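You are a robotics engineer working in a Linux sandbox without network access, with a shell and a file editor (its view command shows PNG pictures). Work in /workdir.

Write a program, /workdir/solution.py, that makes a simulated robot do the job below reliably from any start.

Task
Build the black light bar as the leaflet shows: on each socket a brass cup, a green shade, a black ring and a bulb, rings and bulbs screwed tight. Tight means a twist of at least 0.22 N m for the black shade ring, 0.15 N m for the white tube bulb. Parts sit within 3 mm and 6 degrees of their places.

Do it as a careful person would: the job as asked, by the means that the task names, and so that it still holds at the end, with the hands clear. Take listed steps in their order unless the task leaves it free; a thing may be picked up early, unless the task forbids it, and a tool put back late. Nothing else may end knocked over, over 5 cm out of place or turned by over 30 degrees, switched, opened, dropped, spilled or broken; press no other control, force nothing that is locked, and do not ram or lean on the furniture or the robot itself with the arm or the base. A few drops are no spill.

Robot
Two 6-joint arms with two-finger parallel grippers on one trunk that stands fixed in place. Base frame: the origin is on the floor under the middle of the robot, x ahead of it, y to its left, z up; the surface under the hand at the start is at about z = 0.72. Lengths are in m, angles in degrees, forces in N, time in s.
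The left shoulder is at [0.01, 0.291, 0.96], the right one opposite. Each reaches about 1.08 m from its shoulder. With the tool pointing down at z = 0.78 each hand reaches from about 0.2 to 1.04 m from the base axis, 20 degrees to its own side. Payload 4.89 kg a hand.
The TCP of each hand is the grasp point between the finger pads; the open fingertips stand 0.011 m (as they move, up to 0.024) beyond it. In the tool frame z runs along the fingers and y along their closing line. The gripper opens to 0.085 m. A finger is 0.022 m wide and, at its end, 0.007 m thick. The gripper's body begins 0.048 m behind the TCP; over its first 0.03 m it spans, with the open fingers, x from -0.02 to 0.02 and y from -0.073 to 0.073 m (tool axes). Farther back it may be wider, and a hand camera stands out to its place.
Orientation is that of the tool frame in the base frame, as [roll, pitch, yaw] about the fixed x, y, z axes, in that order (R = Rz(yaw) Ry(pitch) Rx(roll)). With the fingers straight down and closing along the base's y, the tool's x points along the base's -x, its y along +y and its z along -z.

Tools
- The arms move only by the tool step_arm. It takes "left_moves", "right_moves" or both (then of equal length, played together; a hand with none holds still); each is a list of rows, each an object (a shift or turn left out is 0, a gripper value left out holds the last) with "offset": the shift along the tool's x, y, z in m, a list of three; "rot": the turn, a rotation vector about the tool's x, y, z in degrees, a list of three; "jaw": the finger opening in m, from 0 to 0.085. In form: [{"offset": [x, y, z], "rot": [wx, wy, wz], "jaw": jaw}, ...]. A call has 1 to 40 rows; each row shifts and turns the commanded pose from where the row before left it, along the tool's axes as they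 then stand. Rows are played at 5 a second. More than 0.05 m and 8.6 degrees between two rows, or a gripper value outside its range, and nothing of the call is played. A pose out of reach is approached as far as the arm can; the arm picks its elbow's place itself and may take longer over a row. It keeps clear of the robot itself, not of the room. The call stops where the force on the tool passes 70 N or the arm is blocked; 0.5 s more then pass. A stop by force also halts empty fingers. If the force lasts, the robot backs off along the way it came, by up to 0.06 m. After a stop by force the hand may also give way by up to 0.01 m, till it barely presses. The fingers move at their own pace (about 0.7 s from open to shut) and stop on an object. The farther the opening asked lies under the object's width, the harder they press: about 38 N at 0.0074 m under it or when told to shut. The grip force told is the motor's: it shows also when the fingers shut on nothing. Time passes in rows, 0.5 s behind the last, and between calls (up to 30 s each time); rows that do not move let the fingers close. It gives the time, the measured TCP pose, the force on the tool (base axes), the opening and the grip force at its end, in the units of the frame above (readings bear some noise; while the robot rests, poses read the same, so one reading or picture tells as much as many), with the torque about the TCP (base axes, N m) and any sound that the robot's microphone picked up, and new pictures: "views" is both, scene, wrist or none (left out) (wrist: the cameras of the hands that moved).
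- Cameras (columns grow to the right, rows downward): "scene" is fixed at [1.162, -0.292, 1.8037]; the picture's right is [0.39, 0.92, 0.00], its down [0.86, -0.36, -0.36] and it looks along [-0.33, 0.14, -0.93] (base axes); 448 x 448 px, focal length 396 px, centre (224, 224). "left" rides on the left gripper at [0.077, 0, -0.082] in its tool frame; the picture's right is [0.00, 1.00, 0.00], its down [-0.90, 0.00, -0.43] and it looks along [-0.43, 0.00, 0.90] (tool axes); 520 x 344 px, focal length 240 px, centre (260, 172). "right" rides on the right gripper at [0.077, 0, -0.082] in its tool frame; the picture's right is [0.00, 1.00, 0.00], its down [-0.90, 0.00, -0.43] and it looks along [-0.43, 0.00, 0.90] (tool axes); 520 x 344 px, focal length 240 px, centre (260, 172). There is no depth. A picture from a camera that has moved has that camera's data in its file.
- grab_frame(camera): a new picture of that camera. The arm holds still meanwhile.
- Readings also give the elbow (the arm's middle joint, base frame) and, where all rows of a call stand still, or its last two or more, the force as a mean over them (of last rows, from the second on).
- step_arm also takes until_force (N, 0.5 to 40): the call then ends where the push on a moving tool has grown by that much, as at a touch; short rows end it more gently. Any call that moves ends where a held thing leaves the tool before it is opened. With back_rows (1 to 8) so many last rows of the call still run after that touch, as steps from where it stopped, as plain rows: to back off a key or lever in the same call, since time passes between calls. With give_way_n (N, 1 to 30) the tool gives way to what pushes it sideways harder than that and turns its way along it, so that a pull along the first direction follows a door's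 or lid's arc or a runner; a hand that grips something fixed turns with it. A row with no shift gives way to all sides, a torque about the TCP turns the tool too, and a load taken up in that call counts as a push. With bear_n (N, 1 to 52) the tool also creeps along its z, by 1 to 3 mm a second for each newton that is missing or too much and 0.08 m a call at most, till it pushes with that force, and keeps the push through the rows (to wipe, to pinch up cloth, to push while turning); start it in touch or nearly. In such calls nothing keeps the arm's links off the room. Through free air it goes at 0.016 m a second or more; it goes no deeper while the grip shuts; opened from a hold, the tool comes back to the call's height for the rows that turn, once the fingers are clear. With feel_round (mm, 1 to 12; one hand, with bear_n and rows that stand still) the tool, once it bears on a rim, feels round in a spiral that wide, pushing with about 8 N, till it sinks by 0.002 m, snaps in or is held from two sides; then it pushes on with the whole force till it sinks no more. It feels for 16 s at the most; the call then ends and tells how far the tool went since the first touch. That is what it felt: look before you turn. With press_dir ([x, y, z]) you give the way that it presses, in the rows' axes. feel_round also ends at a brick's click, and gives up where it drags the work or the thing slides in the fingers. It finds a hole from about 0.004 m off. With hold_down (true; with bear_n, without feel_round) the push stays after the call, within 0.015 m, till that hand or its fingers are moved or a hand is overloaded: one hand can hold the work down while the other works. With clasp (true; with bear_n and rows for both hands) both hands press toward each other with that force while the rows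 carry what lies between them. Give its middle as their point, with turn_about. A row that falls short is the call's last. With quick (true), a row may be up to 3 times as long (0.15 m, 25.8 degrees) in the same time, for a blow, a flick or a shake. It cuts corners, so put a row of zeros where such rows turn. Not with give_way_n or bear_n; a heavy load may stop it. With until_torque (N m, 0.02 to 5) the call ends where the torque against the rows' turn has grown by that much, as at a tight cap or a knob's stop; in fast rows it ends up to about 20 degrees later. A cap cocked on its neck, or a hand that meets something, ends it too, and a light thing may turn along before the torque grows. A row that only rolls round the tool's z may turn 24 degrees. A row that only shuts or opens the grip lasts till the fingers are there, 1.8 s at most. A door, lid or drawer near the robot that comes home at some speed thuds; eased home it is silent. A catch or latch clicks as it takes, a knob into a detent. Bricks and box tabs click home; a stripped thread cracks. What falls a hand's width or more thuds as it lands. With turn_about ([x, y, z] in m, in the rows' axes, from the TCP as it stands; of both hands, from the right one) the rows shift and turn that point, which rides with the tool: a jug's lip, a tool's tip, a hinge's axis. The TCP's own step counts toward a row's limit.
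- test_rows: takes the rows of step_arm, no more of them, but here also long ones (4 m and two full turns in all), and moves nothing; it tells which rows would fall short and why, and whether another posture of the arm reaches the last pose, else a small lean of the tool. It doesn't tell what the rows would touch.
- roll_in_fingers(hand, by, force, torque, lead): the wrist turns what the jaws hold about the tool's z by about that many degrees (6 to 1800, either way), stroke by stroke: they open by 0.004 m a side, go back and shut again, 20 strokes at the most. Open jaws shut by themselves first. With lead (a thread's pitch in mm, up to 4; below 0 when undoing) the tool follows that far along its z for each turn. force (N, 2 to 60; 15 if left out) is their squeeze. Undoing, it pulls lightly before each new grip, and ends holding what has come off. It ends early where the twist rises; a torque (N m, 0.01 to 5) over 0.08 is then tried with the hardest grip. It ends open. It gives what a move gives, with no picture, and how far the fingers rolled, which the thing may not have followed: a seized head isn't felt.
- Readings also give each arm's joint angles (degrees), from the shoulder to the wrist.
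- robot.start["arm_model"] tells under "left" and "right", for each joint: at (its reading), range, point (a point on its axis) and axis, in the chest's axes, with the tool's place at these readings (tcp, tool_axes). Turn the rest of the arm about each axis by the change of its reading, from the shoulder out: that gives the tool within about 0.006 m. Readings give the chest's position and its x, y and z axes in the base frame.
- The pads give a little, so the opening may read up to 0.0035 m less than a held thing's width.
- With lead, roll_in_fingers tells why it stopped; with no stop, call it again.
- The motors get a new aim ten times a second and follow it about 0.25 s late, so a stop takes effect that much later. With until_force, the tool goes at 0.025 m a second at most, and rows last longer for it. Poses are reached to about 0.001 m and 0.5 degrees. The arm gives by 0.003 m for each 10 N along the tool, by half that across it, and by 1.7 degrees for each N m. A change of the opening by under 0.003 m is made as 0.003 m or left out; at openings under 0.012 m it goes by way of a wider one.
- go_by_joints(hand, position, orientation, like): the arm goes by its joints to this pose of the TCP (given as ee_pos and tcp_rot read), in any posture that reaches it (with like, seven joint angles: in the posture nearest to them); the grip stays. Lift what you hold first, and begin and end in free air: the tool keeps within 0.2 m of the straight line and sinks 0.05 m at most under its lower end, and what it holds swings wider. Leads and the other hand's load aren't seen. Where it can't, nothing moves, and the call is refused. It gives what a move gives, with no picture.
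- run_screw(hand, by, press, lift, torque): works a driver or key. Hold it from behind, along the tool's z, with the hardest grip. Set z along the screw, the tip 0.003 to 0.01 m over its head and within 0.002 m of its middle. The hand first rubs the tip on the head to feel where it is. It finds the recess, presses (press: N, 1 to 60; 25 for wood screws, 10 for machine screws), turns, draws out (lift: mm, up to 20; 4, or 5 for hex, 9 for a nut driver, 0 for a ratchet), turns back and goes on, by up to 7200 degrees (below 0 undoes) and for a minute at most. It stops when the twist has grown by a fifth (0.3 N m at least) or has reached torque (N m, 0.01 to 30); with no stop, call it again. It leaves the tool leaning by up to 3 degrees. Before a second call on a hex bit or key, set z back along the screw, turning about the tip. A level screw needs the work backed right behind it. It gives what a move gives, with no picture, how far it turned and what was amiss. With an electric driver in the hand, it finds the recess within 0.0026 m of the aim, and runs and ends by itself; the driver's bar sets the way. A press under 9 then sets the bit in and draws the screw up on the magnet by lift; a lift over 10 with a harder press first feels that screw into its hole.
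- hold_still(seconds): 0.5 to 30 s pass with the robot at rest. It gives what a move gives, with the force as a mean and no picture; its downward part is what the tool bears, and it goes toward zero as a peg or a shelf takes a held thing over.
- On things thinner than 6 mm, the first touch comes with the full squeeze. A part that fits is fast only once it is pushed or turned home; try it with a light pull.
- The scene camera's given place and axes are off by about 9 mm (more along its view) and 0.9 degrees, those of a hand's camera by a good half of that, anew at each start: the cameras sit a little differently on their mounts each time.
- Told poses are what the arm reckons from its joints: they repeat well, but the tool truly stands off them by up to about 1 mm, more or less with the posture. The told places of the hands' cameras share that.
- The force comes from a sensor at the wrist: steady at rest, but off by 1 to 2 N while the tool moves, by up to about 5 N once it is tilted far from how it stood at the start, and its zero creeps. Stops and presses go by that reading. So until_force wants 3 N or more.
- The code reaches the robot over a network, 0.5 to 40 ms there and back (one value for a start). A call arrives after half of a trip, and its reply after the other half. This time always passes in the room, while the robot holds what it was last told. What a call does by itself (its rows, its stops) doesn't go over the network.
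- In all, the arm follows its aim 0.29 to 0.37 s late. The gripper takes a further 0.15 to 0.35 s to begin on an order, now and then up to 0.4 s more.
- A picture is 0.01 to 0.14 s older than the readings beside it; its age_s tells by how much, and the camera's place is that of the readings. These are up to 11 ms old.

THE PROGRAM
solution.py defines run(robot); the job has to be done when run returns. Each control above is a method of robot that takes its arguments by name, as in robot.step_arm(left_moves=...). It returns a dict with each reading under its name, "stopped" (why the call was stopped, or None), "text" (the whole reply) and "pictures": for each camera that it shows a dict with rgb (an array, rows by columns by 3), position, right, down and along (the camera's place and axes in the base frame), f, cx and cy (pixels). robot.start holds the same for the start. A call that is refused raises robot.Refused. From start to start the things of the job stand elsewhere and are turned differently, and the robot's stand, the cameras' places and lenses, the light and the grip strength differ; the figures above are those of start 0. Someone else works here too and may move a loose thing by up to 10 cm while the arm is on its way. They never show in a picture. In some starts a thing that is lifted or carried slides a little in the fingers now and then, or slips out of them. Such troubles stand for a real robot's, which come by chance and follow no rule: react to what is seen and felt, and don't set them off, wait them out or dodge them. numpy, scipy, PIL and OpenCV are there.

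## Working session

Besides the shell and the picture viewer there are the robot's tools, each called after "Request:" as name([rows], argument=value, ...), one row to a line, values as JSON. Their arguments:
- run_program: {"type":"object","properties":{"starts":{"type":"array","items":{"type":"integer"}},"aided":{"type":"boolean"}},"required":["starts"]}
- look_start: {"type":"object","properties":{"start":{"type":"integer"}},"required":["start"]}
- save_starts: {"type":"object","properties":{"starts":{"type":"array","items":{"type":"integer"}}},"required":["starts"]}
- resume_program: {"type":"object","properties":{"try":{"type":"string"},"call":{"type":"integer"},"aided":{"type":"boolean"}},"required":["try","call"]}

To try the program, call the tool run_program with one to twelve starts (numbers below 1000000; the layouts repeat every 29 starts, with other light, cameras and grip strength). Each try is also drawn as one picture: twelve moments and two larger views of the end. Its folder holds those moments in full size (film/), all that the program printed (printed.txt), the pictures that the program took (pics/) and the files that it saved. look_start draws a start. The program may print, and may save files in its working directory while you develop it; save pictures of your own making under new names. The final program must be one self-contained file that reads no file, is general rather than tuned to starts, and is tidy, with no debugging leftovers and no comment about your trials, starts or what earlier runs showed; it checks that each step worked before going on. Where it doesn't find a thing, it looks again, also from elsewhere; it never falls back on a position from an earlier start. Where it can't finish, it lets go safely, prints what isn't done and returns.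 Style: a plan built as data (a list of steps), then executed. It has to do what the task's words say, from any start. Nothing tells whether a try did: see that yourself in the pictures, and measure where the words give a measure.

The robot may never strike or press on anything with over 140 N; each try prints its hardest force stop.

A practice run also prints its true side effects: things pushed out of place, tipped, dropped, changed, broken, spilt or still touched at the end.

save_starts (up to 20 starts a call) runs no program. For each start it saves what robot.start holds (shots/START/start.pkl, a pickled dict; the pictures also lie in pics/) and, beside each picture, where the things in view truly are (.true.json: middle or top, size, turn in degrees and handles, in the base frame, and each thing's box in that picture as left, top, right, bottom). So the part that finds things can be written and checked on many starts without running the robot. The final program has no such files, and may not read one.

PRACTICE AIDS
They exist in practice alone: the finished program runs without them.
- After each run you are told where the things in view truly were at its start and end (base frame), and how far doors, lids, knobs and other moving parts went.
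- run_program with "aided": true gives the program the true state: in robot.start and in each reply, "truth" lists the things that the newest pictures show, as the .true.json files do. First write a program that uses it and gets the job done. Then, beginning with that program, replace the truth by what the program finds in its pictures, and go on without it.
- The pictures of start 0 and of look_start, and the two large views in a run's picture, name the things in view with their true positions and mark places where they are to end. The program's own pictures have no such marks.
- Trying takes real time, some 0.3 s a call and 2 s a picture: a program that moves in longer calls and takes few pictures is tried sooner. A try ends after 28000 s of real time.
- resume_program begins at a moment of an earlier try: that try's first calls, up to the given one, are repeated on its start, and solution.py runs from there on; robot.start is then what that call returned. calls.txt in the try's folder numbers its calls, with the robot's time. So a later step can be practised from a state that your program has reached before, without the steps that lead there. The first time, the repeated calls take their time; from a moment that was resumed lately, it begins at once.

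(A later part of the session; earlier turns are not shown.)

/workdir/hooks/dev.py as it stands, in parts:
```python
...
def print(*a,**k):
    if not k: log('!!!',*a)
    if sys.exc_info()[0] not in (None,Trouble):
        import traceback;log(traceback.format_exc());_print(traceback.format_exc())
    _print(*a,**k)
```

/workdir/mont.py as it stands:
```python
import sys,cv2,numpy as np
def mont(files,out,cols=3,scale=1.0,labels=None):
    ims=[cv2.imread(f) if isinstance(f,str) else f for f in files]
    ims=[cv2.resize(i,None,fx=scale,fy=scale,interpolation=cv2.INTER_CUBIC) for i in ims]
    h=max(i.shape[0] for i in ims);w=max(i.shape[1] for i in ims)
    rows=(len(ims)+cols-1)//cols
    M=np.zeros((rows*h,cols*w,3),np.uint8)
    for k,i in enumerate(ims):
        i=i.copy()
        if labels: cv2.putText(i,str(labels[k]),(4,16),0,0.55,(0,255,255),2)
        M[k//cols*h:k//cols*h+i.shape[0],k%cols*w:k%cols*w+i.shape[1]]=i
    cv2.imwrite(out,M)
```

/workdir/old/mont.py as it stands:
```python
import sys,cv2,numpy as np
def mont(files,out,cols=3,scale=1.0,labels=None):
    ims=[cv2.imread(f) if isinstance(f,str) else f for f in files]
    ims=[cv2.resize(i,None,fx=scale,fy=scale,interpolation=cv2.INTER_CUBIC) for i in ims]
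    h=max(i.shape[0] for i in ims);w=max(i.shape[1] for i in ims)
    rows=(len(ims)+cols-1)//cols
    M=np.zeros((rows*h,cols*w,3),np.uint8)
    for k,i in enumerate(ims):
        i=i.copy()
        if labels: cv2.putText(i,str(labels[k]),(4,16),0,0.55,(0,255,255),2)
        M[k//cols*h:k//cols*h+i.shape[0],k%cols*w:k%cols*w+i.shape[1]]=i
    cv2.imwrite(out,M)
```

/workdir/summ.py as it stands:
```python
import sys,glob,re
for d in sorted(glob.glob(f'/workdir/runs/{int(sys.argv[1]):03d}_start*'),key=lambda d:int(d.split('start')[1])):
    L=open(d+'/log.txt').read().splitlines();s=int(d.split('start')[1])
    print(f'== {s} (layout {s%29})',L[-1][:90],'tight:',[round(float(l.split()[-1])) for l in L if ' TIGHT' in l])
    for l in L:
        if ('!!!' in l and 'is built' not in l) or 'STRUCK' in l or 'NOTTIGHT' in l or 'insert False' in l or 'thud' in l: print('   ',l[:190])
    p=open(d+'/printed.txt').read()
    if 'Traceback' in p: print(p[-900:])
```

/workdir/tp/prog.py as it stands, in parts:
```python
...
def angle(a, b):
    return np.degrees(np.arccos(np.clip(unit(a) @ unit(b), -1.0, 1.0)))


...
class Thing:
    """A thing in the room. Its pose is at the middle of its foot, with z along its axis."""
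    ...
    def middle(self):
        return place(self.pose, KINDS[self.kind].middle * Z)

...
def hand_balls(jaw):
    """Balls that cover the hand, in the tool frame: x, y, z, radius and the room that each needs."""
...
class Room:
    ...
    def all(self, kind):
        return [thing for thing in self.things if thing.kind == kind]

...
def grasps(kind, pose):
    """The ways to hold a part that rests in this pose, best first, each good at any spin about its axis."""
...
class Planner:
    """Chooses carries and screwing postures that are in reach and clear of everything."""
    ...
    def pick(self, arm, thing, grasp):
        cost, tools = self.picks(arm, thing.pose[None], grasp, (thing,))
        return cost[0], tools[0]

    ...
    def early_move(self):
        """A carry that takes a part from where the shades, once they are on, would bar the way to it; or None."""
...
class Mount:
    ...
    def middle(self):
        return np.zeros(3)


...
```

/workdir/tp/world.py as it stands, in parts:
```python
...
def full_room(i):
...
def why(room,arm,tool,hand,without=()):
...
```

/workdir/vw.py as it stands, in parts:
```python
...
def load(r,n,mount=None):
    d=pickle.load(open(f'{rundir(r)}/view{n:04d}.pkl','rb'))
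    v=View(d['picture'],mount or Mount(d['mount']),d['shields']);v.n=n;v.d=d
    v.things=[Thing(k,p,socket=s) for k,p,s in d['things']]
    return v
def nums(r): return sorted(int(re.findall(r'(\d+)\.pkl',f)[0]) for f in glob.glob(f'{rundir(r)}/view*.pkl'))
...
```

Request:
run_program(starts=[58,60,62,63,64,65,67,70,71,77,81,83], aided=true)

```text
start 58: the program ran to its end; ended at 1728 s after 425 calls; force stops 0; side effects: none; picture: runs/038_start58/film.png
truly, at the start (base frame, m): brass socket cup middle [0.673, -0.494, 0.733], turned 115.0 degrees; green enamel shade middle [0.749, -0.262, 0.742], turned 91.0 degrees; brass socket cup middle [0.813, -0.388, 0.733], turned 60.0 degrees; green enamel shade middle [0.767, -0.106, 0.742], turned 93.0 degrees; brass socket cup middle [0.952, -0.549, 0.733], turned -45.0 degrees; green enamel shade middle [0.752, 0.042, 0.742], turned 89.0 degrees; black shade ring middle [0.806, -0.475, 0.728], turned -180.0 degrees; white tube bulb middle [0.763, 0.265, 0.742], turned 69.0 degrees; black shade ring middle [0.725, -0.391, 0.728], turned -107.0 degrees; white tube bulb middle [1.011, -0.039, 0.742], turned -67.0 degrees; black shade ring middle [0.978, -0.413, 0.728], turned -145.0 degrees; white tube bulb middle [0.976, 0.317, 0.742], turned -59.0 degrees; leaflet middle [0.546, -0.062, 0.853], turned 82.0 degrees; bulb block middle [0.83, 0.19, 0.732], turned 90.0 degrees
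truly, at the end (base frame, m): brass socket cup middle [0.896, 0.04, 0.758], turned -164.0 degrees; green enamel shade middle [0.894, -0.11, 0.793], turned 83.0 degrees; brass socket cup middle [0.894, -0.26, 0.758], turned 74.0 degrees; green enamel shade middle [0.897, 0.039, 0.793], turned 143.0 degrees; green enamel shade middle [0.894, -0.259, 0.793], turned 62.0 degrees; black shade ring middle [0.897, 0.04, 0.782], turned -94.0 degrees; white tube bulb middle [0.895, -0.26, 0.823], turned 115.0 degrees; black shade ring middle [0.895, -0.26, 0.782], turned -118.0 degrees; white tube bulb middle [1.011, -0.039, 0.742], turned -67.0 degrees; black shade ring middle [0.896, -0.11, 0.782], turned -137.0 degrees; white tube bulb middle [0.897, 0.04, 0.824], turned 111.0 degrees
Trouble with 'put on the third bulb': no bulb can be reached.
Trouble with 'put on the third bulb': no bulb can be reached.
Trouble with 'put on the third bulb': no bulb can be reached.
Trouble with 'put on the third bulb': no bulb can be reached.
Trouble with 'put on the third bulb': no bulb can be reached.
Trouble with 'put on the third bulb': no bulb can be reached.
Trouble with 'put on the third bulb': no bulb can be reached.
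Not done: put on the third bulb; screw the third bulb tight; move the hands clear.

start 60: the program ran to its end; ended at 1658 s after 374 calls; force stops 0; side effects: none; picture: runs/038_start60/film.png
truly, at the start (base frame, m): brass socket cup middle [0.476, -0.408, 0.733], turned 71.0 degrees; green enamel shade middle [0.67, -0.261, 0.742], turned 90.0 degrees; brass socket cup middle [0.716, -0.53, 0.733], turned 92.0 degrees; green enamel shade middle [0.642, -0.118, 0.742], turned 89.0 degrees; brass socket cup middle [0.911, -0.135, 0.733], turned 91.0 degrees; green enamel shade middle [0.658, 0.067, 0.742], turned 79.0 degrees; black shade ring middle [0.835, -0.439, 0.728], turned 93.0 degrees; white tube bulb middle [0.819, 0.299, 0.742], turned -93.0 degrees; black shade ring middle [0.623, -0.414, 0.728], turned -10.0 degrees; white tube bulb middle [0.914, 0.197, 0.741], turned -66.0 degrees; black shade ring middle [0.744, -0.413, 0.728], turned -134.0 degrees; white tube bulb middle [0.662, 0.323, 0.742], turned -13.0 degrees; bulb block middle [0.73, 0.19, 0.732], turned 90.0 degrees; leaflet middle [0.429, -0.112, 0.853], turned 90.0 degrees; black light bar middle [0.8, -0.11, 0.757], turned 90.0 degrees; walnut cup peg middle [0.664, 0.46, 0.759], turned 90.0 degrees
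truly, at the end (base frame, m): brass socket cup middle [0.797, -0.26, 0.758], turned 90.0 degrees; green enamel shade middle [0.797, -0.26, 0.793], turned 89.0 degrees; brass socket cup middle [0.8, 0.039, 0.758], turned -167.0 degrees; green enamel shade middle [0.797, -0.111, 0.793], turned 79.0 degrees; brass socket cup middle [0.799, -0.111, 0.758], turned 102.0 degrees; green enamel shade middle [0.799, 0.04, 0.793], turned 82.0 degrees; black shade ring middle [0.797, -0.26, 0.782], turned 21.0 degrees; white tube bulb middle [0.797, -0.26, 0.824], turned 105.0 degrees; black shade ring middle [0.799, 0.04, 0.782], turned 10.0 degrees; white tube bulb middle [0.798, -0.11, 0.824], turned -163.0 degrees; black shade ring middle [0.798, -0.11, 0.782], turned -122.0 degrees; white tube bulb middle [0.799, 0.04, 0.824], turned 134.0 degrees; walnut cup peg middle [0.616, 0.46, 0.759], turned 90.0 degrees; walnut cup peg middle [0.616, 0.515, 0.759], turned 90.0 degrees; walnut cup peg middle [0.664, 0.46, 0.759], turned 90.0 degrees; walnut cup peg middle [0.664, 0.515, 0.759], turned 90.0 degrees
Trouble with 'put on the first cup': the hand met something on the way down to the cup.
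The light bar is built.

start 62: the program ran to its end; ended at 1577 s after 326 calls; force stops 0; side effects: none; picture: runs/038_start62/film.png
truly, at the start (base frame, m): brass socket cup middle [0.585, -0.496, 0.733], turned -121.0 degrees; green enamel shade middle [0.709, -0.307, 0.742], turned 97.0 degrees; brass socket cup middle [0.725, -0.441, 0.733], turned -58.0 degrees; green enamel shade middle [0.663, -0.151, 0.742], turned -93.0 degrees; brass socket cup middle [0.963, -0.404, 0.733], turned -41.0 degrees; green enamel shade middle [0.665, 0.006, 0.742], turned 98.0 degrees; black shade ring middle [0.708, -0.591, 0.728], turned -176.0 degrees; white tube bulb middle [0.974, 0.071, 0.742], turned 36.0 degrees; black shade ring middle [0.838, -0.6, 0.728], turned -173.0 degrees; white tube bulb middle [0.905, 0.218, 0.742], turned -126.0 degrees; black shade ring middle [0.865, -0.513, 0.728], turned 54.0 degrees; white tube bulb middle [0.655, 0.209, 0.742], turned -89.0 degrees; leaflet middle [0.474, -0.168, 0.853], turned 90.0 degrees; bulb block middle [0.78, 0.14, 0.732], turned 90.0 degrees; walnut cup peg middle [0.666, 0.41, 0.759], turned 90.0 degrees
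truly, at the end (base frame, m): brass socket cup middle [0.847, -0.31, 0.758], turned -105.0 degrees; green enamel shade middle [0.848, -0.31, 0.793], turned 95.0 degrees; brass socket cup middle [0.848, -0.159, 0.758], turned -40.0 degrees; green enamel shade middle [0.847, -0.159, 0.793], turned -98.0 degrees; brass socket cup middle [0.85, -0.01, 0.758], turned -28.0 degrees; green enamel shade middle [0.849, -0.01, 0.793], turned 101.0 degrees; black shade ring middle [0.849, -0.01, 0.782], turned -83.0 degrees; white tube bulb middle [0.847, -0.31, 0.824], turned 173.0 degrees; black shade ring middle [0.848, -0.16, 0.782], turned -80.0 degrees; white tube bulb middle [0.848, -0.16, 0.824], turned 133.0 degrees; black shade ring middle [0.847, -0.31, 0.782], turned 121.0 degrees; white tube bulb middle [0.849, -0.01, 0.824], turned 171.0 degrees; leaflet middle [0.474, -0.168, 0.853], turned 90.0 degrees; walnut cup peg middle [0.666, 0.465, 0.759], turned 90.0 degrees; walnut cup peg middle [0.666, 0.41, 0.759], turned 90.0 degrees; walnut cup peg middle [0.666, 0.52, 0.759], turned 90.0 degrees
The light bar is built.

start 63: the program ran to its end; ended at 1657 s after 353 calls; force stops 0; side effects: none; picture: runs/038_start63/film.png
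truly, at the start (base frame, m): brass socket cup middle [0.654, -0.52, 0.733], turned -144.0 degrees; green enamel shade middle [0.662, -0.388, 0.742], turned 82.0 degrees; brass socket cup middle [0.912, -0.402, 0.733], turned 113.0 degrees; green enamel shade middle [0.667, -0.132, 0.742], turned 94.0 degrees; brass socket cup middle [0.912, -0.503, 0.733], turned -27.0 degrees; green enamel shade middle [0.657, 0.045, 0.742], turned 90.0 degrees; black shade ring middle [0.814, -0.409, 0.728], turned 38.0 degrees; white tube bulb middle [0.734, 0.289, 0.742], turned 76.0 degrees; black shade ring middle [0.912, -0.297, 0.728], turned 105.0 degrees; white tube bulb middle [0.864, 0.299, 0.742], turned 162.0 degrees; black shade ring middle [0.755, -0.52, 0.728], turned -63.0 degrees; white tube bulb middle [0.533, 0.134, 0.742], turned -23.0 degrees; leaflet middle [0.456, -0.187, 0.853], turned 84.0 degrees; bulb block middle [0.73, 0.19, 0.732], turned 90.0 degrees; walnut cup peg middle [0.616, 0.46, 0.759], turned 90.0 degrees; walnut cup peg middle [0.664, 0.46, 0.759], turned 90.0 degrees
truly, at the end (base frame, m): brass socket cup middle [0.798, 0.04, 0.758], turned -26.0 degrees; green enamel shade middle [0.798, 0.04, 0.793], turned 109.0 degrees; green enamel shade middle [0.797, -0.259, 0.793], turned 79.0 degrees; brass socket cup middle [0.798, -0.109, 0.758], turned 72.0 degrees; green enamel shade middle [0.799, -0.109, 0.793], turned 74.0 degrees; black shade ring middle [0.799, -0.11, 0.782], turned 95.0 degrees; white tube bulb middle [0.798, -0.26, 0.824], turned 125.0 degrees; black shade ring middle [0.798, -0.26, 0.782], turned -40.0 degrees; white tube bulb middle [0.799, -0.11, 0.824], turned 139.0 degrees; black shade ring middle [0.799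, 0.04, 0.782], turned 38.0 degrees; white tube bulb middle [0.799, 0.04, 0.824], turned 142.0 degrees; leaflet middle [0.456, -0.187, 0.853], turned 84.0 degrees; walnut cup peg middle [0.616, 0.46, 0.759], turned 90.0 degrees; walnut cup peg middle [0.616, 0.515, 0.759], turned 90.0 degrees; walnut cup peg middle [0.616, 0.57, 0.759], turned 90.0 degrees; walnut cup peg middle [0.664, 0.46, 0.759], turned 90.0 degrees
The light bar is built.

start 64: the program ran to its end; ended at 1851 s after 399 calls; force stops 0; side effects: none; picture: runs/038_start64/film.png
truly, at the start (base frame, m): brass socket cup middle [0.579, 0.45, 0.733], turned -20.0 degrees; green enamel shade middle [0.66, 0.272, 0.742], turned -90.0 degrees; brass socket cup middle [0.45, 0.407, 0.733], turned -23.0 degrees; green enamel shade middle [0.691, 0.128, 0.742], turned -89.0 degrees; brass socket cup middle [0.414, 0.529, 0.733], turned 177.0 degrees; green enamel shade middle [0.657, -0.031, 0.742], turned -163.0 degrees; black shade ring middle [0.581, 0.542, 0.728], turned 57.0 degrees; white tube bulb middle [0.398, 0.025, 0.742], turned 63.0 degrees; black shade ring middle [0.812, 0.357, 0.728], turned 88.0 degrees; white tube bulb middle [0.505, -0.3, 0.742], turned 113.0 degrees; black shade ring middle [0.78, 0.445, 0.728], turned -100.0 degrees; white tube bulb middle [0.395, -0.098, 0.742], turned 8.0 degrees; black light bar middle [0.5, 0.11, 0.757], turned -90.0 degrees; bulb block middle [0.57, -0.19, 0.732], turned -90.0 degrees; leaflet middle [0.87, 0.043, 0.853], turned -90.0 degrees
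truly, at the end (base frame, m): brass socket cup middle [0.5, 0.111, 0.758], turned -45.0 degrees; green enamel shade middle [0.5, -0.039, 0.793], turned -117.0 degrees; brass socket cup middle [0.5, 0.26, 0.758], turned -45.0 degrees; green enamel shade middle [0.5, 0.26, 0.793], turned -62.0 degrees; brass socket cup middle [0.499, -0.039, 0.758], turned 53.0 degrees; green enamel shade middle [0.499, 0.11, 0.793], turned -143.0 degrees; black shade ring middle [0.5, 0.111, 0.782], turned -45.0 degrees; white tube bulb middle [0.5, 0.261, 0.824], turned -27.0 degrees; black shade ring middle [0.5, -0.039, 0.782], turned 5.0 degrees; white tube bulb middle [0.5, 0.111, 0.824], turned -165.0 degrees; black shade ring middle [0.5, 0.261, 0.782], turned 176.0 degrees; white tube bulb middle [0.5, -0.039, 0.824], turned 11.0 degrees; short notched divider middle [0.485, -0.435, 0.748], turned -90.0 degrees; short notched divider middle [0.485, -0.475, 0.748], turned -90.0 degrees; long plain divider middle [0.485, -0.515, 0.748], turned -90.0 degrees; long notched divider middle [0.485, -0.555, 0.748], turned -90.0 degrees
Trouble with 'put on the second cup': the fingers found 40 mm where the cup should be.
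The light bar is built.

start 65: the program ran to its end; ended at 1679 s after 351 calls; force stops 0; side effects: none; picture: runs/038_start65/film.png
truly, at the start (base frame, m): brass socket cup middle [0.566, -0.514, 0.733], turned -9.0 degrees; green enamel shade middle [0.698, -0.387, 0.742], turned 90.0 degrees; brass socket cup middle [0.839, -0.377, 0.733], turned -82.0 degrees; green enamel shade middle [0.751, -0.165, 0.742], turned 79.0 degrees; brass socket cup middle [1.025, -0.54, 0.733], turned -156.0 degrees; green enamel shade middle [0.73, 0.03, 0.742], turned -9.0 degrees; black shade ring middle [0.929, -0.519, 0.728], turned 76.0 degrees; white tube bulb middle [1.003, -0.029, 0.742], turned 150.0 degrees; black shade ring middle [0.68, -0.533, 0.728], turned 67.0 degrees; white tube bulb middle [0.83, 0.19, 0.775], turned 90.0 degrees; black shade ring middle [0.926, -0.42, 0.728], turned 13.0 degrees; white tube bulb middle [0.902, 0.318, 0.742], turned 177.0 degrees; leaflet middle [0.518, -0.094, 0.853], turned 91.0 degrees; bulb block middle [0.83, 0.19, 0.732], turned 90.0 degrees
truly, at the end (base frame, m): green enamel shade middle [0.89, -0.261, 0.793], turned 101.0 degrees; brass socket cup middle [0.89, -0.261, 0.758], turned -87.0 degrees; green enamel shade middle [0.892, -0.111, 0.793], turned 60.0 degrees; green enamel shade middle [0.893, 0.039, 0.793], turned 24.0 degrees; black shade ring middle [0.892, -0.111, 0.782], turned 158.0 degrees; white tube bulb middle [0.891, -0.261, 0.824], turned 109.0 degrees; black shade ring middle [0.893, 0.039, 0.782], turned 152.0 degrees; white tube bulb middle [0.892, -0.111, 0.824], turned 73.0 degrees; black shade ring middle [0.891, -0.261, 0.782], turned -4.0 degrees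; white tube bulb middle [0.893, 0.039, 0.824], turned 142.0 degrees
The light bar is built.

start 67: the program ran to its end; ended at 1535 s after 324 calls; force stops 0; side effects: none; picture: runs/038_start67/film.png
truly, at the start (base frame, m): brass socket cup middle [0.593, -0.383, 0.733], turned 169.0 degrees; green enamel shade middle [0.7, -0.263, 0.742], turned 98.0 degrees; brass socket cup middle [0.958, -0.216, 0.733], turned -137.0 degrees; green enamel shade middle [0.674, -0.108, 0.742], turned -95.0 degrees; brass socket cup middle [0.746, -0.435, 0.733], turned 160.0 degrees; green enamel shade middle [0.698, 0.046, 0.742], turned 89.0 degrees; black shade ring middle [0.828, -0.543, 0.728], turned 91.0 degrees; white tube bulb middle [0.607, 0.197, 0.742], turned -15.0 degrees; black shade ring middle [0.567, -0.475, 0.728], turned 109.0 degrees; white tube bulb middle [0.796, 0.259, 0.742], turned -86.0 degrees; black shade ring middle [0.897, -0.408, 0.728], turned 141.0 degrees; white tube bulb middle [0.948, 0.264, 0.742], turned -2.0 degrees; bulb block middle [0.78, 0.19, 0.732], turned 90.0 degrees; leaflet middle [0.472, -0.123, 0.853], turned 89.0 degrees; black light bar middle [0.85, -0.11, 0.757], turned 90.0 degrees; walnut cup peg middle [0.666, 0.46, 0.759], turned 90.0 degrees
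truly, at the end (base frame, m): green enamel shade middle [0.848, -0.108, 0.793], turned 108.0 degrees; brass socket cup middle [0.848, 0.042, 0.758], turned -104.0 degrees; green enamel shade middle [0.846, -0.258, 0.793], turned -108.0 degrees; green enamel shade middle [0.848, 0.041, 0.793], turned 84.0 degrees; black shade ring middle [0.849, 0.041, 0.782], turned 180.0 degrees; white tube bulb middle [0.847, -0.259, 0.824], turned 131.0 degrees; black shade ring middle [0.847, -0.259, 0.782], turned 44.0 degrees; white tube bulb middle [0.848, -0.109, 0.824], turned 104.0 degrees; black shade ring middle [0.848, -0.109, 0.782], turned -177.0 degrees; white tube bulb middle [0.849, 0.041, 0.824], turned 124.0 degrees; walnut cup peg middle [0.666, 0.46, 0.759], turned 90.0 degrees; walnut cup peg middle [0.666, 0.515, 0.759], turned 90.0 degrees; leaflet middle [0.472, -0.123, 0.853], turned 89.0 degrees
The light bar is built.

start 70: the program ran to its end; ended at 1695 s after 364 calls; force stops 0; side effects: none; picture: runs/038_start70/film.png
truly, at the start (base frame, m): brass socket cup middle [0.617, 0.534, 0.733], turned -30.0 degrees; green enamel shade middle [0.676, 0.253, 0.742], turned 176.0 degrees; brass socket cup middle [0.427, 0.419, 0.733], turned -97.0 degrees; green enamel shade middle [0.674, 0.097, 0.742], turned -89.0 degrees; brass socket cup middle [0.387, 0.282, 0.733], turned -36.0 degrees; green enamel shade middle [0.643, -0.045, 0.742], turned -90.0 degrees; black shade ring middle [0.721, 0.407, 0.728], turned -113.0 degrees; white tube bulb middle [0.38, 0.029, 0.742], turned 163.0 degrees; black shade ring middle [0.434, 0.503, 0.728], turned 170.0 degrees; white tube bulb middle [0.454, -0.297, 0.742],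 turned -164.0 degrees; black shade ring middle [0.623, 0.383, 0.728], turned 68.0 degrees; white tube bulb middle [0.793, -0.149, 0.742], turned 128.0 degrees; bulb block middle [0.57, -0.19, 0.732], turned -90.0 degrees; black light bar middle [0.5, 0.11, 0.757], turned -90.0 degrees; leaflet middle [0.863, 0.124, 0.853], turned -91.0 degrees; short notched divider middle [0.485, -0.435, 0.748], turned -90.0 degrees
truly, at the end (base frame, m): green enamel shade middle [0.498, -0.039, 0.793], turned 139.0 degrees; green enamel shade middle [0.497, 0.11, 0.793], turned -87.0 degrees; brass socket cup middle [0.499, -0.041, 0.758], turned -61.0 degrees; green enamel shade middle [0.496, 0.26, 0.793], turned -69.0 degrees; black shade ring middle [0.497, 0.11, 0.782], turned -171.0 degrees; white tube bulb middle [0.496, 0.26, 0.824], turned -8.0 degrees; black shade ring middle [0.498, -0.04, 0.782], turned 12.0 degrees; white tube bulb middle [0.497, 0.11, 0.823], turned -51.0 degrees; black shade ring middle [0.496, 0.26, 0.782], turned 112.0 degrees; white tube bulb middle [0.498, -0.04, 0.824], turned 3.0 degrees; short notched divider middle [0.485, -0.435, 0.748], turned -90.0 degrees; short notched divider middle [0.485, -0.475, 0.748], turned -90.0 degrees; long plain divider middle [0.485, -0.515, 0.748], turned -90.0 degrees; long notched divider middle [0.485, -0.555, 0.748], turned -90.0 degrees; divider rack middle [0.485, -0.515, 0.73], turned -90.0 degrees; long plain divider middle [0.485, -0.595, 0.748], turned -90.0 degrees
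Trouble with 'put on the third shade': the fingers found 0 mm where the shade should be.
The light bar is built.

start 71: the program ran to its end; ended at 1556 s after 332 calls; force stops 0; side effects: none; picture: runs/038_start71/film.png
truly, at the start (base frame, m): brass socket cup middle [0.749, -0.609, 0.733], turned 81.0 degrees; green enamel shade middle [0.681, -0.377, 0.742], turned 16.0 degrees; brass socket cup middle [0.956, -0.601, 0.733], turned 172.0 degrees; green enamel shade middle [0.696, -0.206, 0.742], turned -10.0 degrees; brass socket cup middle [0.961, -0.503, 0.733], turned -115.0 degrees; green enamel shade middle [0.703, -0.049, 0.742], turned 87.0 degrees; black shade ring middle [0.664, -0.573, 0.728], turned 99.0 degrees; white tube bulb middle [0.924, 0.194, 0.742], turned 170.0 degrees; black shade ring middle [0.844, -0.492, 0.728], turned -21.0 degrees; white tube bulb middle [0.525, 0.104, 0.742], turned -153.0 degrees; black shade ring middle [0.861, -0.581, 0.728], turned 92.0 degrees; white tube bulb middle [0.794, 0.181, 0.742], turned -56.0 degrees; leaflet middle [0.479, -0.237, 0.853], turned 90.0 degrees; bulb block middle [0.78, 0.09, 0.732], turned 90.0 degrees; black light bar middle [0.85, -0.21, 0.757], turned 90.0 degrees
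truly, at the end (base frame, m): brass socket cup middle [0.847, -0.21, 0.758], turned 174.0 degrees; green enamel shade middle [0.847, -0.36, 0.793], turned 22.0 degrees; brass socket cup middle [0.846, -0.36, 0.758], turned -143.0 degrees; green enamel shade middle [0.847, -0.21, 0.793], turned -11.0 degrees; green enamel shade middle [0.847, -0.06, 0.793], turned 83.0 degrees; black shade ring middle [0.847, -0.06, 0.782], turned 144.0 degrees; white tube bulb middle [0.847, -0.36, 0.824], turned 165.0 degrees; black shade ring middle [0.847, -0.21, 0.782], turned -97.0 degrees; white tube bulb middle [0.847, -0.21, 0.824], turned -177.0 degrees; black shade ring middle [0.847, -0.36, 0.782], turned 90.0 degrees; white tube bulb middle [0.847, -0.06, 0.823], turned 169.0 degrees; leaflet middle [0.479, -0.237, 0.853], turned 90.0 degrees; leaflet middle [0.491, 0.73, 0.853], turned 90.0 degrees; walnut cup peg middle [0.666, 0.47, 0.759], turned 90.0 degrees; walnut cup peg middle [0.666, 0.415, 0.759], turned 90.0 degrees; walnut cup peg middle [0.666, 0.36, 0.759], turned 90.0 degrees
The light bar is built.

start 77: the program ran to its end; ended at 1603 s after 336 calls; force stops 0; side effects: none; picture: runs/038_start77/film.png
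truly, at the start (base frame, m): brass socket cup middle [0.682, 0.441, 0.733], turned -144.0 degrees; green enamel shade middle [0.655, 0.272, 0.742], turned -95.0 degrees; brass socket cup middle [0.563, 0.419, 0.733], turned 75.0 degrees; green enamel shade middle [0.661, 0.105, 0.742], turned -89.0 degrees; brass socket cup middle [0.385, 0.194, 0.733], turned 35.0 degrees; green enamel shade middle [0.646, -0.069, 0.742], turned -89.0 degrees; black shade ring middle [0.51, 0.518, 0.728], turned 63.0 degrees; white tube bulb middle [0.785, -0.242, 0.742], turned -111.0 degrees; black shade ring middle [0.385, 0.323, 0.728], turned 41.0 degrees; white tube bulb middle [0.605, -0.317, 0.742], turned 26.0 degrees; black shade ring middle [0.843, 0.505, 0.728], turned -53.0 degrees; white tube bulb middle [0.44, -0.29, 0.742], turned -148.0 degrees; bulb block middle [0.57, -0.19, 0.732], turned -90.0 degrees; leaflet middle [0.847, 0.142, 0.853], turned -91.0 degrees; walnut cup peg middle [0.684, -0.46, 0.759], turned -90.0 degrees; walnut cup peg middle [0.636, -0.46, 0.759], turned -90.0 degrees
truly, at the end (base frame, m): brass socket cup middle [0.498, -0.04, 0.758], turned 136.0 degrees; green enamel shade middle [0.498, 0.261, 0.793], turned -95.0 degrees; green enamel shade middle [0.499, 0.11, 0.793], turned -81.0 degrees; green enamel shade middle [0.498, -0.04, 0.793], turned -87.0 degrees; black shade ring middle [0.498, -0.04, 0.782], turned -69.0 degrees; white tube bulb middle [0.499, 0.26, 0.824], turned -27.0 degrees; black shade ring middle [0.499, 0.11, 0.782], turned 24.0 degrees; white tube bulb middle [0.499, 0.11, 0.824], turned -32.0 degrees; black shade ring middle [0.499, 0.26, 0.782], turned -32.0 degrees; white tube bulb middle [0.498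, -0.04, 0.824], turned 2.0 degrees; short notched divider middle [0.485, -0.435, 0.748], turned -90.0 degrees; short notched divider middle [0.485, -0.475, 0.748], turned -90.0 degrees; long plain divider middle [0.485, -0.515, 0.748], turned -90.0 degrees; long notched divider middle [0.485, -0.555, 0.748], turned -90.0 degrees; divider rack middle [0.485, -0.515, 0.73], turned -90.0 degrees; long plain divider middle [0.485, -0.595, 0.748], turned -90.0 degrees
The light bar is built.

start 81: the program ran to its end; ended at 2275 s after 498 calls; force stops 0; side effects: none; picture: runs/038_start81/film.png
truly, at the start (base frame, m): brass socket cup middle [0.663, -0.411, 0.733], turned 74.0 degrees; green enamel shade middle [0.657, -0.265, 0.742], turned 90.0 degrees; brass socket cup middle [0.594, -0.528, 0.733], turned -104.0 degrees; green enamel shade middle [0.652, -0.106, 0.742], turned 90.0 degrees; brass socket cup middle [0.8, -0.416, 0.733], turned -148.0 degrees; green enamel shade middle [0.657, 0.045, 0.742], turned 90.0 degrees; black shade ring middle [0.896, -0.397, 0.728], turned 122.0 degrees; white tube bulb middle [0.889, 0.27, 0.742], turned 180.0 degrees; black shade ring middle [0.912, -0.187, 0.728], turned -117.0 degrees; white tube bulb middle [0.796, 0.311, 0.742], turned 51.0 degrees; black shade ring middle [0.888, -0.558, 0.728], turned -6.0 degrees; white tube bulb middle [0.59, 0.196, 0.775], turned 78.0 degrees; leaflet middle [0.43, -0.207, 0.853], turned 91.0 degrees; bulb block middle [0.673, 0.178, 0.732], turned 78.0 degrees; black light bar middle [0.8, -0.11, 0.757], turned 90.0 degrees
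truly, at the end (base frame, m): brass socket cup middle [0.795, -0.261, 0.758], turned 81.0 degrees; green enamel shade middle [0.795, -0.111, 0.793], turned 97.0 degrees; brass socket cup middle [0.798, 0.04, 0.758], turned 11.0 degrees; green enamel shade middle [0.795, -0.26, 0.793], turned 65.0 degrees; green enamel shade middle [0.798, 0.039, 0.793], turned 107.0 degrees; black shade ring middle [0.797, 0.04, 0.782], turned -168.0 degrees; white tube bulb middle [0.795, -0.26, 0.823], turned 122.0 degrees; black shade ring middle [0.796, -0.11, 0.782], turned 47.0 degrees; white tube bulb middle [0.796, -0.11, 0.824], turned 122.0 degrees; black shade ring middle [0.795, -0.26, 0.782], turned -147.0 degrees; white tube bulb middle [0.797, 0.04, 0.824], turned 73.0 degrees; leaflet middle [0.43, -0.207, 0.853], turned 91.0 degrees; walnut cup peg middle [0.616, 0.46, 0.759], turned 90.0 degrees; walnut cup peg middle [0.616, 0.515, 0.759], turned 90.0 degrees; walnut cup peg middle [0.664, 0.46, 0.759], turned 90.0 degrees; walnut cup peg middle [0.664, 0.515, 0.759], turned 90.0 degrees
Trouble with 'put on the third ring': a ring is not where it was thought to be.
Trouble with 'put on the third ring': a ring is not where it was thought to be.
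Trouble with 'put on the third ring': a ring is not where it was thought to be.
The light bar is built.

start 83: the program ran to its end; ended at 1738 s after 403 calls; force stops 0; side effects: none; picture: runs/038_start83/film.png
truly, at the start (base frame, m): brass socket cup middle [0.644, -0.479, 0.733], turned 55.0 degrees; green enamel shade middle [0.68, -0.318, 0.742], turned 84.0 degrees; brass socket cup middle [0.727, -0.436, 0.733], turned -177.0 degrees; green enamel shade middle [0.692, -0.159, 0.742], turned 77.0 degrees; brass socket cup middle [0.955, -0.31, 0.733], turned -154.0 degrees; green enamel shade middle [0.692, 0.016, 0.742], turned 179.0 degrees; black shade ring middle [0.841, -0.563, 0.728], turned 81.0 degrees; white tube bulb middle [0.946, 0.189, 0.742], turned -2.0 degrees; black shade ring middle [0.95, -0.408, 0.728], turned 6.0 degrees; white tube bulb middle [0.96, -0.009, 0.742], turned -105.0 degrees; black shade ring middle [0.838, -0.427, 0.728], turned -150.0 degrees; white tube bulb middle [0.819, 0.268, 0.742], turned 97.0 degrees; leaflet middle [0.482, -0.205, 0.853], turned 88.0 degrees; bulb block middle [0.78, 0.14, 0.732], turned 90.0 degrees; black light bar middle [0.85, -0.16, 0.757], turned 90.0 degrees
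truly, at the end (base frame, m): brass socket cup middle [0.846, -0.31, 0.758], turned 75.0 degrees; green enamel shade middle [0.847, -0.31, 0.793], turned 89.0 degrees; green enamel shade middle [0.847, -0.01, 0.793], turned 108.0 degrees; brass socket cup middle [0.848, -0.009, 0.758], turned 178.0 degrees; green enamel shade middle [0.847, -0.159, 0.793], turned 164.0 degrees; black shade ring middle [0.848, -0.01, 0.782], turned 164.0 degrees; white tube bulb middle [0.847, -0.31, 0.823], turned 125.0 degrees; black shade ring middle [0.847, -0.16, 0.782], turned -79.0 degrees; white tube bulb middle [0.847, -0.16, 0.824], turned 116.0 degrees; black shade ring middle [0.847, -0.31, 0.782], turned 138.0 degrees; white tube bulb middle [0.848, -0.01, 0.824], turned 141.0 degrees; leaflet middle [0.482, -0.205, 0.853], turned 88.0 degrees; walnut cup peg middle [0.666, 0.41, 0.759], turned 90.0 degrees
Trouble with 'put on the second ring': the hand met something on the way down to the ring.
Trouble with 'put on the third bulb': the bulb holds fast on its socket.
The light bar is built.
```

```bash
cd /workdir; python3 summ.py 38 | cut -c1-200 | uniq -f3; grep -c . tp/tplan.txt; grep '!!!' tp/tplan.txt | cut -c1-250; grep -v '^ ' tp/tplan.txt | cut -c1-200
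```

```text
== 58 (layout 0) [425 1728s/1458] !!! Not done: put on the third bulb; screw the third bulb tight; move the tight: [1054, 1055, 1094, 1074, 1053]
    [302 1358s/1247] !!! Trouble with 'put on the third bulb': no bulb can be reached.
    [425 1728s/1458] !!! Not done: put on the third bulb; screw the third bulb tight; move the hands clear.
== 60 (layout 2) [374 1658s/1372] !!! The light bar is built. tight: [1059, 1093, 1054, 1075, 1053, 1052]
    [58 226s/427] !!! Trouble with 'put on the first cup': the hand met something on the way down to the cup.
== 62 (layout 4) [326 1577s/1358] !!! The light bar is built. tight: [1052, 1052, 1052, 1046, 1046, 1056]
== 63 (layout 5) [353 1657s/1397] !!! The light bar is built. tight: [1053, 1062, 1091, 1062, 1046, 1068]
== 64 (layout 6) [399 1851s/1700] !!! The light bar is built. tight: [1069, 1096, 1052, 1050, 1078, 1073]
    [116 451s/901] !!! Trouble with 'put on the second cup': the fingers found 40 mm where the cup should be.
== 65 (layout 7) [351 1679s/1597] !!! The light bar is built. tight: [1051, 1051, 1072, 1049, 1054, 1059]
== 67 (layout 9) [324 1535s/1288] !!! The light bar is built. tight: [1052, 1052, 1091, 1068, 1049, 1045]
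== 70 (layout 12) [364 1695s/1502] !!! The light bar is built. tight: [1055, 1071, 1077, 1053, 1071, 1071]
    [147 497s/784] !!! Trouble with 'put on the third shade': the fingers found 0 mm where the shade should be.
== 71 (layout 13) [332 1556s/1426] !!! The light bar is built. tight: [1053, 1053, 1117, 1047, 1047, 1057]
== 77 (layout 19) [336 1603s/1353] !!! The light bar is built. tight: [1053, 1053, 1117, 1069, 1069, 1046]
== 81 (layout 23) [498 2275s/2097] !!! The light bar is built. tight: [1071, 1055, 1055, 1071, 1048, 1048]
    [202 828s/960] !!! Trouble with 'put on the third ring': a ring is not where it was thought to be.
== 83 (layout 25) [403 1738s/1451] !!! The light bar is built. tight: [1063, 1057, 1057, 1051, 1055, 1051]
    [191 694s/815] !!! Trouble with 'put on the second ring': the hand met something on the way down to the ring.
    [372 1566s/1357] !!! Trouble with 'put on the third bulb': the bulb holds fast on its socket.
172
10 24s cR0.2/0>0 cR1.5/21>2 cR2.1/28>1 EARLY bL6.9/31* sR0.0/0>0 sR0.0/0>1 sL0.0/0>2 rR0.9/7>0[r0] rR1.2/14>1[r0] !!! no ring can be reached
0 14s cR0.2/0>0 cR0.8/14>1 cR2.1/28>2 EARLY bL8.6/40* sR0.0/0>0 sR0.0/0>1 sL0.0/0>2 rR0.6/0>0[r0] rR0.9/7>1[r0] rR1.5/14>2[l3]
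1 141s cR0.2/0>2 cR0.4/7>1 cR0.4/7>0 EARLY bR4.0/30* sR0.0/0>0 sR0.0/0>2 sR0.0/0>1 rR0.6/0>0[r0] rR1.2/14>1[r0] rR2.5/0>2[r0]
2 48s cR0.4/7>1 cR0.7/14>0 cR1.5/21>2 sR0.0/0>1 sL0.0/0>2 sR0.0/0>0 rR0.6/0>0[r0] rR0.6/0>2[l0] rR0.8/7>1[r0]
3 31s cR0.2/0>1 cR0.2/0>0 cR1.0/14>2 sR0.0/0>0 sL0.0/0>2 sR0.0/0>1 rR0.8/0>0[r0] rR1.2/14>1[r0] rR2.0/21>2[l0]
4 10s cR0.2/0>1 cR0.2/0>0 cR0.4/7>2 sR0.0/0>1 sR0.0/0>0 sL0.0/0>2 rR0.9/7>0[r0] rR2.1/21>2[r0] rR2.9/28>1[r0]
5 12s cR0.2/0>1 cR1.3/21>2 cR1.3/21>0 sR0.0/0>1 sR0.0/0>0 sR0.0/0>2 rR0.6/0>2[l0] rR1.1/7>0[r0] rR2.0/21>1[r0]
6 14s cL0.3/0>1 cL0.3/0>0 cL1.0/7>2 sL0.0/0>0 sR0.0/0>1 sL0.0/0>2 rL0.6/0>0[l0] rL0.8/7>1[r0] rL2.1/21>2[l0]
7 24s cR0.2/0>0 cR0.9/14>1 cR4.1/35>2 EARLY bR9.1/32* sR0.0/0>0 sR0.0/0>1 sL0.0/0>2 rR0.7/0>0[r0] rR2.1/21>1[r0] rR2.1/21>2[l3]
8 28s cR0.2/0>0 cR0.4/7>1 cR2.2/21>2 EARLY rR4.7/14* sR0.0/0>0 sR0.0/0>1 sL0.0/0>2 rR0.8/7>1[r0] rR0.9/7>0[r0] rR2.0/21>2[l3]
9 10s cR0.3/0>1 cR0.4/7>0 cR0.7/14>2 sR0.0/0>0 sL0.0/0>2 sR0.0/0>1 rR0.6/0>1[r0] rR0.9/7>0[r0] rR2.9/28>2[l0]
10 24s cR0.2/0>0 cR1.5/21>2 cR2.1/28>1 EARLY bL6.9/31* sR0.0/0>0 sR0.0/0>1 sL0.0/0>2 rR0.9/7>0[r0] rR1.2/14>1[r0] !!! no ring can be reached
11 13s cL0.2/0>0 cL0.4/7>1 cL1.4/21>2 sL0.0/0>2 sL0.0/0>0 sR0.0/0>1 rL0.7/0>1[r0] rL0.8/0>2[l0] rL1.3/7>0[l0]
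12 10s cL0.4/7>0 cL0.5/7>1 cL1.4/21>2 sR0.0/0>0 sR0.0/0>1 sL0.0/0>2 rL0.6/0>1[r0] rL0.7/0>0[l0] rL1.0/7>2[r0]
13 9s cR0.4/7>2 cR0.7/14>0 cR0.9/14>1 sR0.0/0>0 sR0.0/0>1 sR0.0/0>2 rR0.7/0>2[r0] rR0.8/7>0[r0] rR0.9/7>1[r0]
14 9s cR0.2/0>1 cR0.2/0>0 cR1.6/21>2 sR0.0/0>2 sR0.0/0>0 sR0.0/0>1 rR0.6/0>0[r0] rR1.5/14>2[l0] rR2.1/0>1[r0]
15 11s cR0.2/0>0 cR0.2/0>1 cR0.4/7>2 sR0.0/0>0 sL0.0/0>2 sR0.0/0>1 rR0.8/7>0[r0] rR2.0/21>1[r0] rR2.9/28>2[l0]
16 9s cR0.2/0>0 cR0.8/14>1 cR2.0/28>2 sR0.0/0>2 sR0.0/0>0 sR0.0/0>1 rR0.6/0>1[r0] rR0.7/0>0[r0] rR2.1/21>2[l0]
17 10s cR0.4/7>0 cR0.4/7>1 cR1.4/21>2 sL0.0/0>2 sR0.0/0>0 sR0.0/0>1 rR0.6/0>0[r0] rR1.0/7>1[r0] rR1.6/14>2[l0]
18 10s cR0.2/0>0 cR0.2/0>1 cR2.0/28>2 sR0.0/0>0 sR0.0/0>1 sL0.0/0>2 rR1.2/14>2[r0] rR2.0/7>1[r0] rR2.5/14>0[r0]
19 11s cL0.2/0>1 cL0.3/0>2 cL0.3/0>0 sL0.0/0>0 sL0.0/0>2 sR0.0/0>1 rL1.0/0>1[r0] rL1.2/14>0[l0] rL1.8/14>2[l0]
20 10s cR0.3/0>0 cR0.4/7>1 cR1.2/21>2 sR0.0/0>0 sR0.0/0>1 sL0.0/0>2 rR1.2/14>1[r0] rR1.3/14>0[r0] rR2.0/21>2[l3]
21 10s cR0.2/0>2 cR0.2/0>0 cR0.2/0>1 sR0.0/0>1 sR0.0/0>2 sR0.0/0>0 rR0.8/0>1[r0] rR1.3/14>2[l0] rR1.3/14>0[r0]
22 25s cR0.5/7>0 cR0.7/14>1 cR1.4/21>2 EARLY bR6.2/20* sR0.0/0>0 sR0.0/0>1 sR0.0/0>2 rR0.6/0>0[r0] rR0.8/0>1[r0] rR6.4/35>2[r1]
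23 9s cR0.2/0>0 cR0.2/0>1 cR1.3/21>2 sR0.0/0>2 sR0.0/0>0 sR0.0/0>1 rR0.6/0>0[r0] rR1.2/0>2[l0] rR3.3/28>1[r0]
24 9s cR0.2/0>0 cR0.4/7>2 cR2.0/28>1 sR0.0/0>0 sR0.0/0>2 sR0.0/0>1 rR0.6/0>1[r0] rR0.8/7>0[r0] rR2.1/21>2[l0]
```

```bash
cd /workdir && cut -c1-230 runs/038_start58/log.txt | grep -v "hold \|  bar \|grip \|step_arm\|insert\|seating\|roll_in" | head -60; grep -A6 '^0 \|^10 \|^7 ' tp/tplan.txt | cut -c1-160
```

```text
[0 0s/0] raise the arms
[4 12s/4] look the table over
[22 57s/22] find the bar and the parts
[22 57s/294]    mount [ 0.2847 -6.6176 -6.873 ] [-0.2668 -0.2641  0.2454]
[22 57s/294]    mount [-2.2458 -4.4426 -0.7497] [0.2469 0.1591 0.2471]
[22 57s/294] calibrate the cameras
[51 180s/441]    mount [ 1.0479 -1.4744 -6.8232] [ 0.0686 -0.2179  0.3191]
[51 180s/441]    mount [-1.6295 -3.6272 -0.4862] [0.2084 0.0504 0.4295]
[51 180s/441] make sure of every part
[51 180s/468]    stock bar(0.900,-0.110)0.86 leaflet(0.544,-0.061)0.82 block(0.830,0.190)0.84 shade(0.766,-0.106)0.78 shade(0.748,-0.262)0.73 shade(0.751,0.042)0.71 bulb(1.010,-0.039)0.91 bulb(0.976,0.318)0.86 bulb(0.764,0.266)0.7
[51 180s/468]    table [-0.5   0.18] [-0.8   0.48] [(0.91, 0.1), (1.08, 0.3), (-1.13, 2.0)] phantoms []
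[51 180s/468] put on the first cup
[51 180s/477]   move cup [ 0.8125 -0.3877  0.733 ] right cost 0.2 pitch 0 open 0.070 socket 2
[54 207s/486]     refit 1 shade True 0.94 [ 0.7488 -0.2632  0.7419] [-0.2 -1.2 -0.1] tilt 0/0
[54 207s/486]     refit 1 cup True 0.89 [ 0.812  -0.3885  0.733 ] [-1.  -0.5  0. ] tilt 0/0
[54 207s/486]     refit 1 ring True 0.87 [ 0.8049 -0.4753  0.728 ] [-1.1 -0.3 -0. ] tilt 0/0
[54 207s/486]     refit 1 ring True 0.63 [ 0.724  -0.3919  0.728 ] [-1.  -0.9  0. ] tilt 0/0
[66 239s/508] put on the second cup
[66 239s/512]   move cup [ 0.6729 -0.4939  0.733 ] right cost 1.3 pitch 21 open 0.070 socket 0
[69 247s/515]     refit 1 cup True 0.93 [ 0.6727 -0.4939  0.733 ] [-0.3  0.1 -0. ] tilt 0/0
[69 247s/515]     refit 1 ring True 0.82 [ 0.7236 -0.3921  0.728 ] [-1.4 -1.1  0. ] tilt 0/0
[81 284s/536] put on the third cup
[81 284s/537]   move cup [ 0.951  -0.5491  0.733 ] right cost 2.9 pitch 35 open 0.070 socket 1
[84 293s/541]     refit 1 cup True 0.92 [ 0.9511 -0.5491  0.733 ] [-0.9 -0.1  0. ] tilt 0/0
[99 334s/569] move the parts that the shades would shut in
[99 334s/592] put on the first shade
[99 334s/597]   move shade [0.7511 0.0418 0.742 ] right cost 0.0 pitch 0 open 0.021 socket 2
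[102 348s/602]     refit 1 shade True 0.78 [ 0.7658 -0.1055  0.742 ] [-1.2  0.5 -0. ] tilt 0/0
[102 348s/603]     refit 1 shade True 0.85 [0.7513 0.0412 0.742 ] [-0.7 -0.8 -0. ] tilt 0/0
[114 381s/624] put on the second shade
[114 381s/626]   move shade [ 0.7488 -0.2632  0.7419] right cost 0.0 pitch 0 open 0.021 socket 1
[117 387s/629]     refit 1 shade True 0.80 [ 0.7663 -0.1065  0.742 ] [-0.7 -0.5 -0. ] tilt 0/0
[117 387s/629]     refit 1 shade True 0.89 [ 0.7486 -0.2626  0.7419] [-0.4 -0.6 -0.1] tilt 0/0
[131 422s/650] put on the third shade
[131 422s/650]   move shade [ 0.7663 -0.1065  0.742 ] left cost 0.0 pitch 0 open 0.021 socket 0
[135 439s/655]     refit 1 shade True 0.67 [ 0.7671 -0.1049  0.742 ] [ 0.1  1.1 -0. ] tilt 0/0
[148 473s/676] put on the first ring
[148 473s/685]   move ring [ 0.7236 -0.3921  0.728 ] right cost 0.7 pitch 0 open 0.070 socket 2
[153 492s/692]     refit 1 ring True 0.83 [ 0.7238 -0.3919  0.728 ] [-1.2 -0.9  0. ] tilt 0/0
[165 521s/708] screw the first ring tight
[172 623s/769]     TIGHT ring 2 1054.0
[172 623s/769] put on the second ring
[172 623s/772]   move ring [ 0.9764 -0.4135  0.728 ] right cost 0.9 pitch 7 open 0.070 socket 1
[176 632s/775]     refit 1 ring True 0.72 [ 0.9768 -0.4137  0.728 ] [-1.2 -0.7 -0. ] tilt 0/0
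[189 663s/793] screw the second ring tight
[196 764s/865]     TIGHT ring 1 1055.0
[196 764s/865] put on the third ring
[196 764s/865]   move ring [ 0.8049 -0.4753  0.728 ] right cost 1.5 pitch 14 open 0.070 socket 0
[200 773s/868]     refit 1 ring True 0.83 [ 0.8052 -0.4747  0.728 ] [-0.8  0.3 -0. ] tilt 0/0
[213 807s/883] screw the third ring tight
[223 942s/970]     TIGHT ring 0 1094.0
[223 942s/970] put on the first bulb
[223 942s/976]   move bulb [0.9759 0.3175 0.742 ] left cost 2.3 pitch 30 open 0.060 socket 1
[227 954s/981]     refit 1 bulb True 0.84 [0.9753 0.3176 0.742 ] [-0.7  0.6 -0. ] tilt 93/93
[238 987s/1000]     draw_off True
[246 1003s/1010] screw the first bulb tight
[257 1142s/1098]     TIGHT bulb 0 1074.0
[257 1142s/1098] put on the second bulb
[257 1142s/1110]   move bulb [0.7636 0.2656 0.742 ] left cost 4.0 pitch 31 open 0.060 socket 1
[261 1160s/1116]     refit 1 bulb True 0.75 [0.7648 0.2661 0.742 ] [ 1.8  1.1 -0. ] tilt 93/93
0 14s cR0.2/0>0 cR0.8/14>1 cR2.1/28>2 EARLY bL8.6/40* sR0.0/0>0 sR0.0/0>1 sL0.0/0>2 rR0.6/0>0[r0] rR0.9/7>1[r0] rR1.5/14>2[l3]
    (0, 1, 2) 15s bL2.0/50>1[r0] bL2.8/30>2[l5] bL4.4/33* bR0.4/29>0[r0]
    (0, 2, 1) 17s bL2.0/50>1>2[l5] bL2.8/30>1[r0] bL4.4/33* bR0.4/29>0[r0]
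    (1, 0, 2) 6s bL2.0/50>1>2! bR0.0/36>0[r0] bL0.5/30>1>2[l5] bL1.8/31>1[r0]
    (1, 2, 0) 16s bL2.0/50>1>2[l5] bL2.8/30>1! bR0.0/36>0[r0] bL1.8/31>1[r0]
    (2, 0, 1) 41s bL2.0/50>1>2! bR0.0/36>0[r0] bL0.5/30>1[r0] bL1.3/31>2[l5]
    (2, 1, 0) 55s bL2.0/50>1[r0] bL2.8/30>2! bR0.0/36>0[r0] bL1.3/31>2[l5]
--
7 24s cR0.2/0>0 cR0.9/14>1 cR4.1/35>2 EARLY bR9.1/32* sR0.0/0>0 sR0.0/0>1 sL0.0/0>2 rR0.7/0>0[r0] rR2.1/21>1[r0] rR2.1/21>2[l3]
    (0, 1, 2) 3s bR0.0/36>1[r0] bL2.0/36>2>0[r0] bL2.6/30>2[l5]
    (0, 2, 1) 3s bR0.0/36>1>0>2[l5] bL2.1/36>1>0[r0] bL2.6/30>1[r0]
    (1, 0, 2) 2s bR0.0/36>1>0[r0] bL0.4/29>1[r0] bL2.6/30>2[l5]
    (1, 2, 0) 12s bR0.0/36>1>0>2[l5] bL2.1/36>1[r0] bL3.8/31* bR0.4/29>0[r0]
    (2, 0, 1) 5s bR0.0/36>1>0[r0] bL0.4/29>1>2[l5] bL2.6/30>1[r0]
    (2, 1, 0) 13s bR0.0/36>1[r0] bL2.0/36>2[l5] bL3.8/31* bR0.4/29>0[r0]
--
10 24s cR0.2/0>0 cR1.5/21>2 cR2.1/28>1 EARLY bL6.9/31* sR0.0/0>0 sR0.0/0>1 sL0.0/0>2 rR0.9/7>0[r0] rR1.2/14>1[r0] !!! no ring can be reached
    (0, 1, 2) 12s bL1.0/36>1[r0] bL1.4/29>2[l5] bL3.6/9* bR0.4/36>0[r0]
    (0, 2, 1) 13s bL1.0/36>1>2[l5] bL1.4/29>1[r0] bL3.6/9* bR0.4/36>0[r0]
    (1, 0, 2) 14s bL1.0/36>1>2>0[r0] bL0.4/29>1>2[l5] bL3.3/9* bL0.3/36>1[r0]
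    (1, 2, 0) 12s bL1.0/36>1>2[l5] bL1.4/29>1>0[r0] bL3.3/9* bL0.3/36>1[r0]
    (2, 0, 1) 12s bL1.0/36>1>2>0[r0] bL0.4/29>1[r0] bL3.3/9* bL0.3/36>2[l5]
    (2, 1, 0) 13s bL1.0/36>1[r0] bL1.4/29>2>0[r0] bL3.3/9* bL0.3/36>2[l5]
```

```bash
cd /workdir && cat > st.py <<'EOF'
# room as the program knew it at a pickled view
from vw import *
def room_at(r,n):
    s=int(r.split('_')[1]);tr=full_room(s%29);d=load(r,n).d
    tr.things=[Thing(**t) for t in d['state']];return tr
EOF
OMP_NUM_THREADS=1 python3 - <<'EOF'
from st import *
r='38_58';print([n for n in nums(r) if 90<n<110])
room=room_at(r,102);P=Planner(room)
b=max(room.all('bulb'),key=lambda t:t.middle[0]);print(b.middle,b.axis)
for arm in room.arms:
    for g in grasps('bulb',b.pose):
        c,t=P.pick(arm,b,g)
        if np.isfinite(c): print(arm.side,f'{c:.1f} g{g.cost:.1f} w{g.width} op{g.opening:.3f} pitch {angle(t[:3,2],-Z):.0f} closing z {t[2,1]:.2f}',t[:3,2].round(2),why(room,arm,t,hand_balls(g.opening),(b,)))
m=P.early_move();print(m and (m.cost,m.thing.middle))
EOF
```

```text
[99, 102, 108]
[ 1.0103 -0.0391  0.742 ] [-0.876  -0.4795 -0.0523]
None
```

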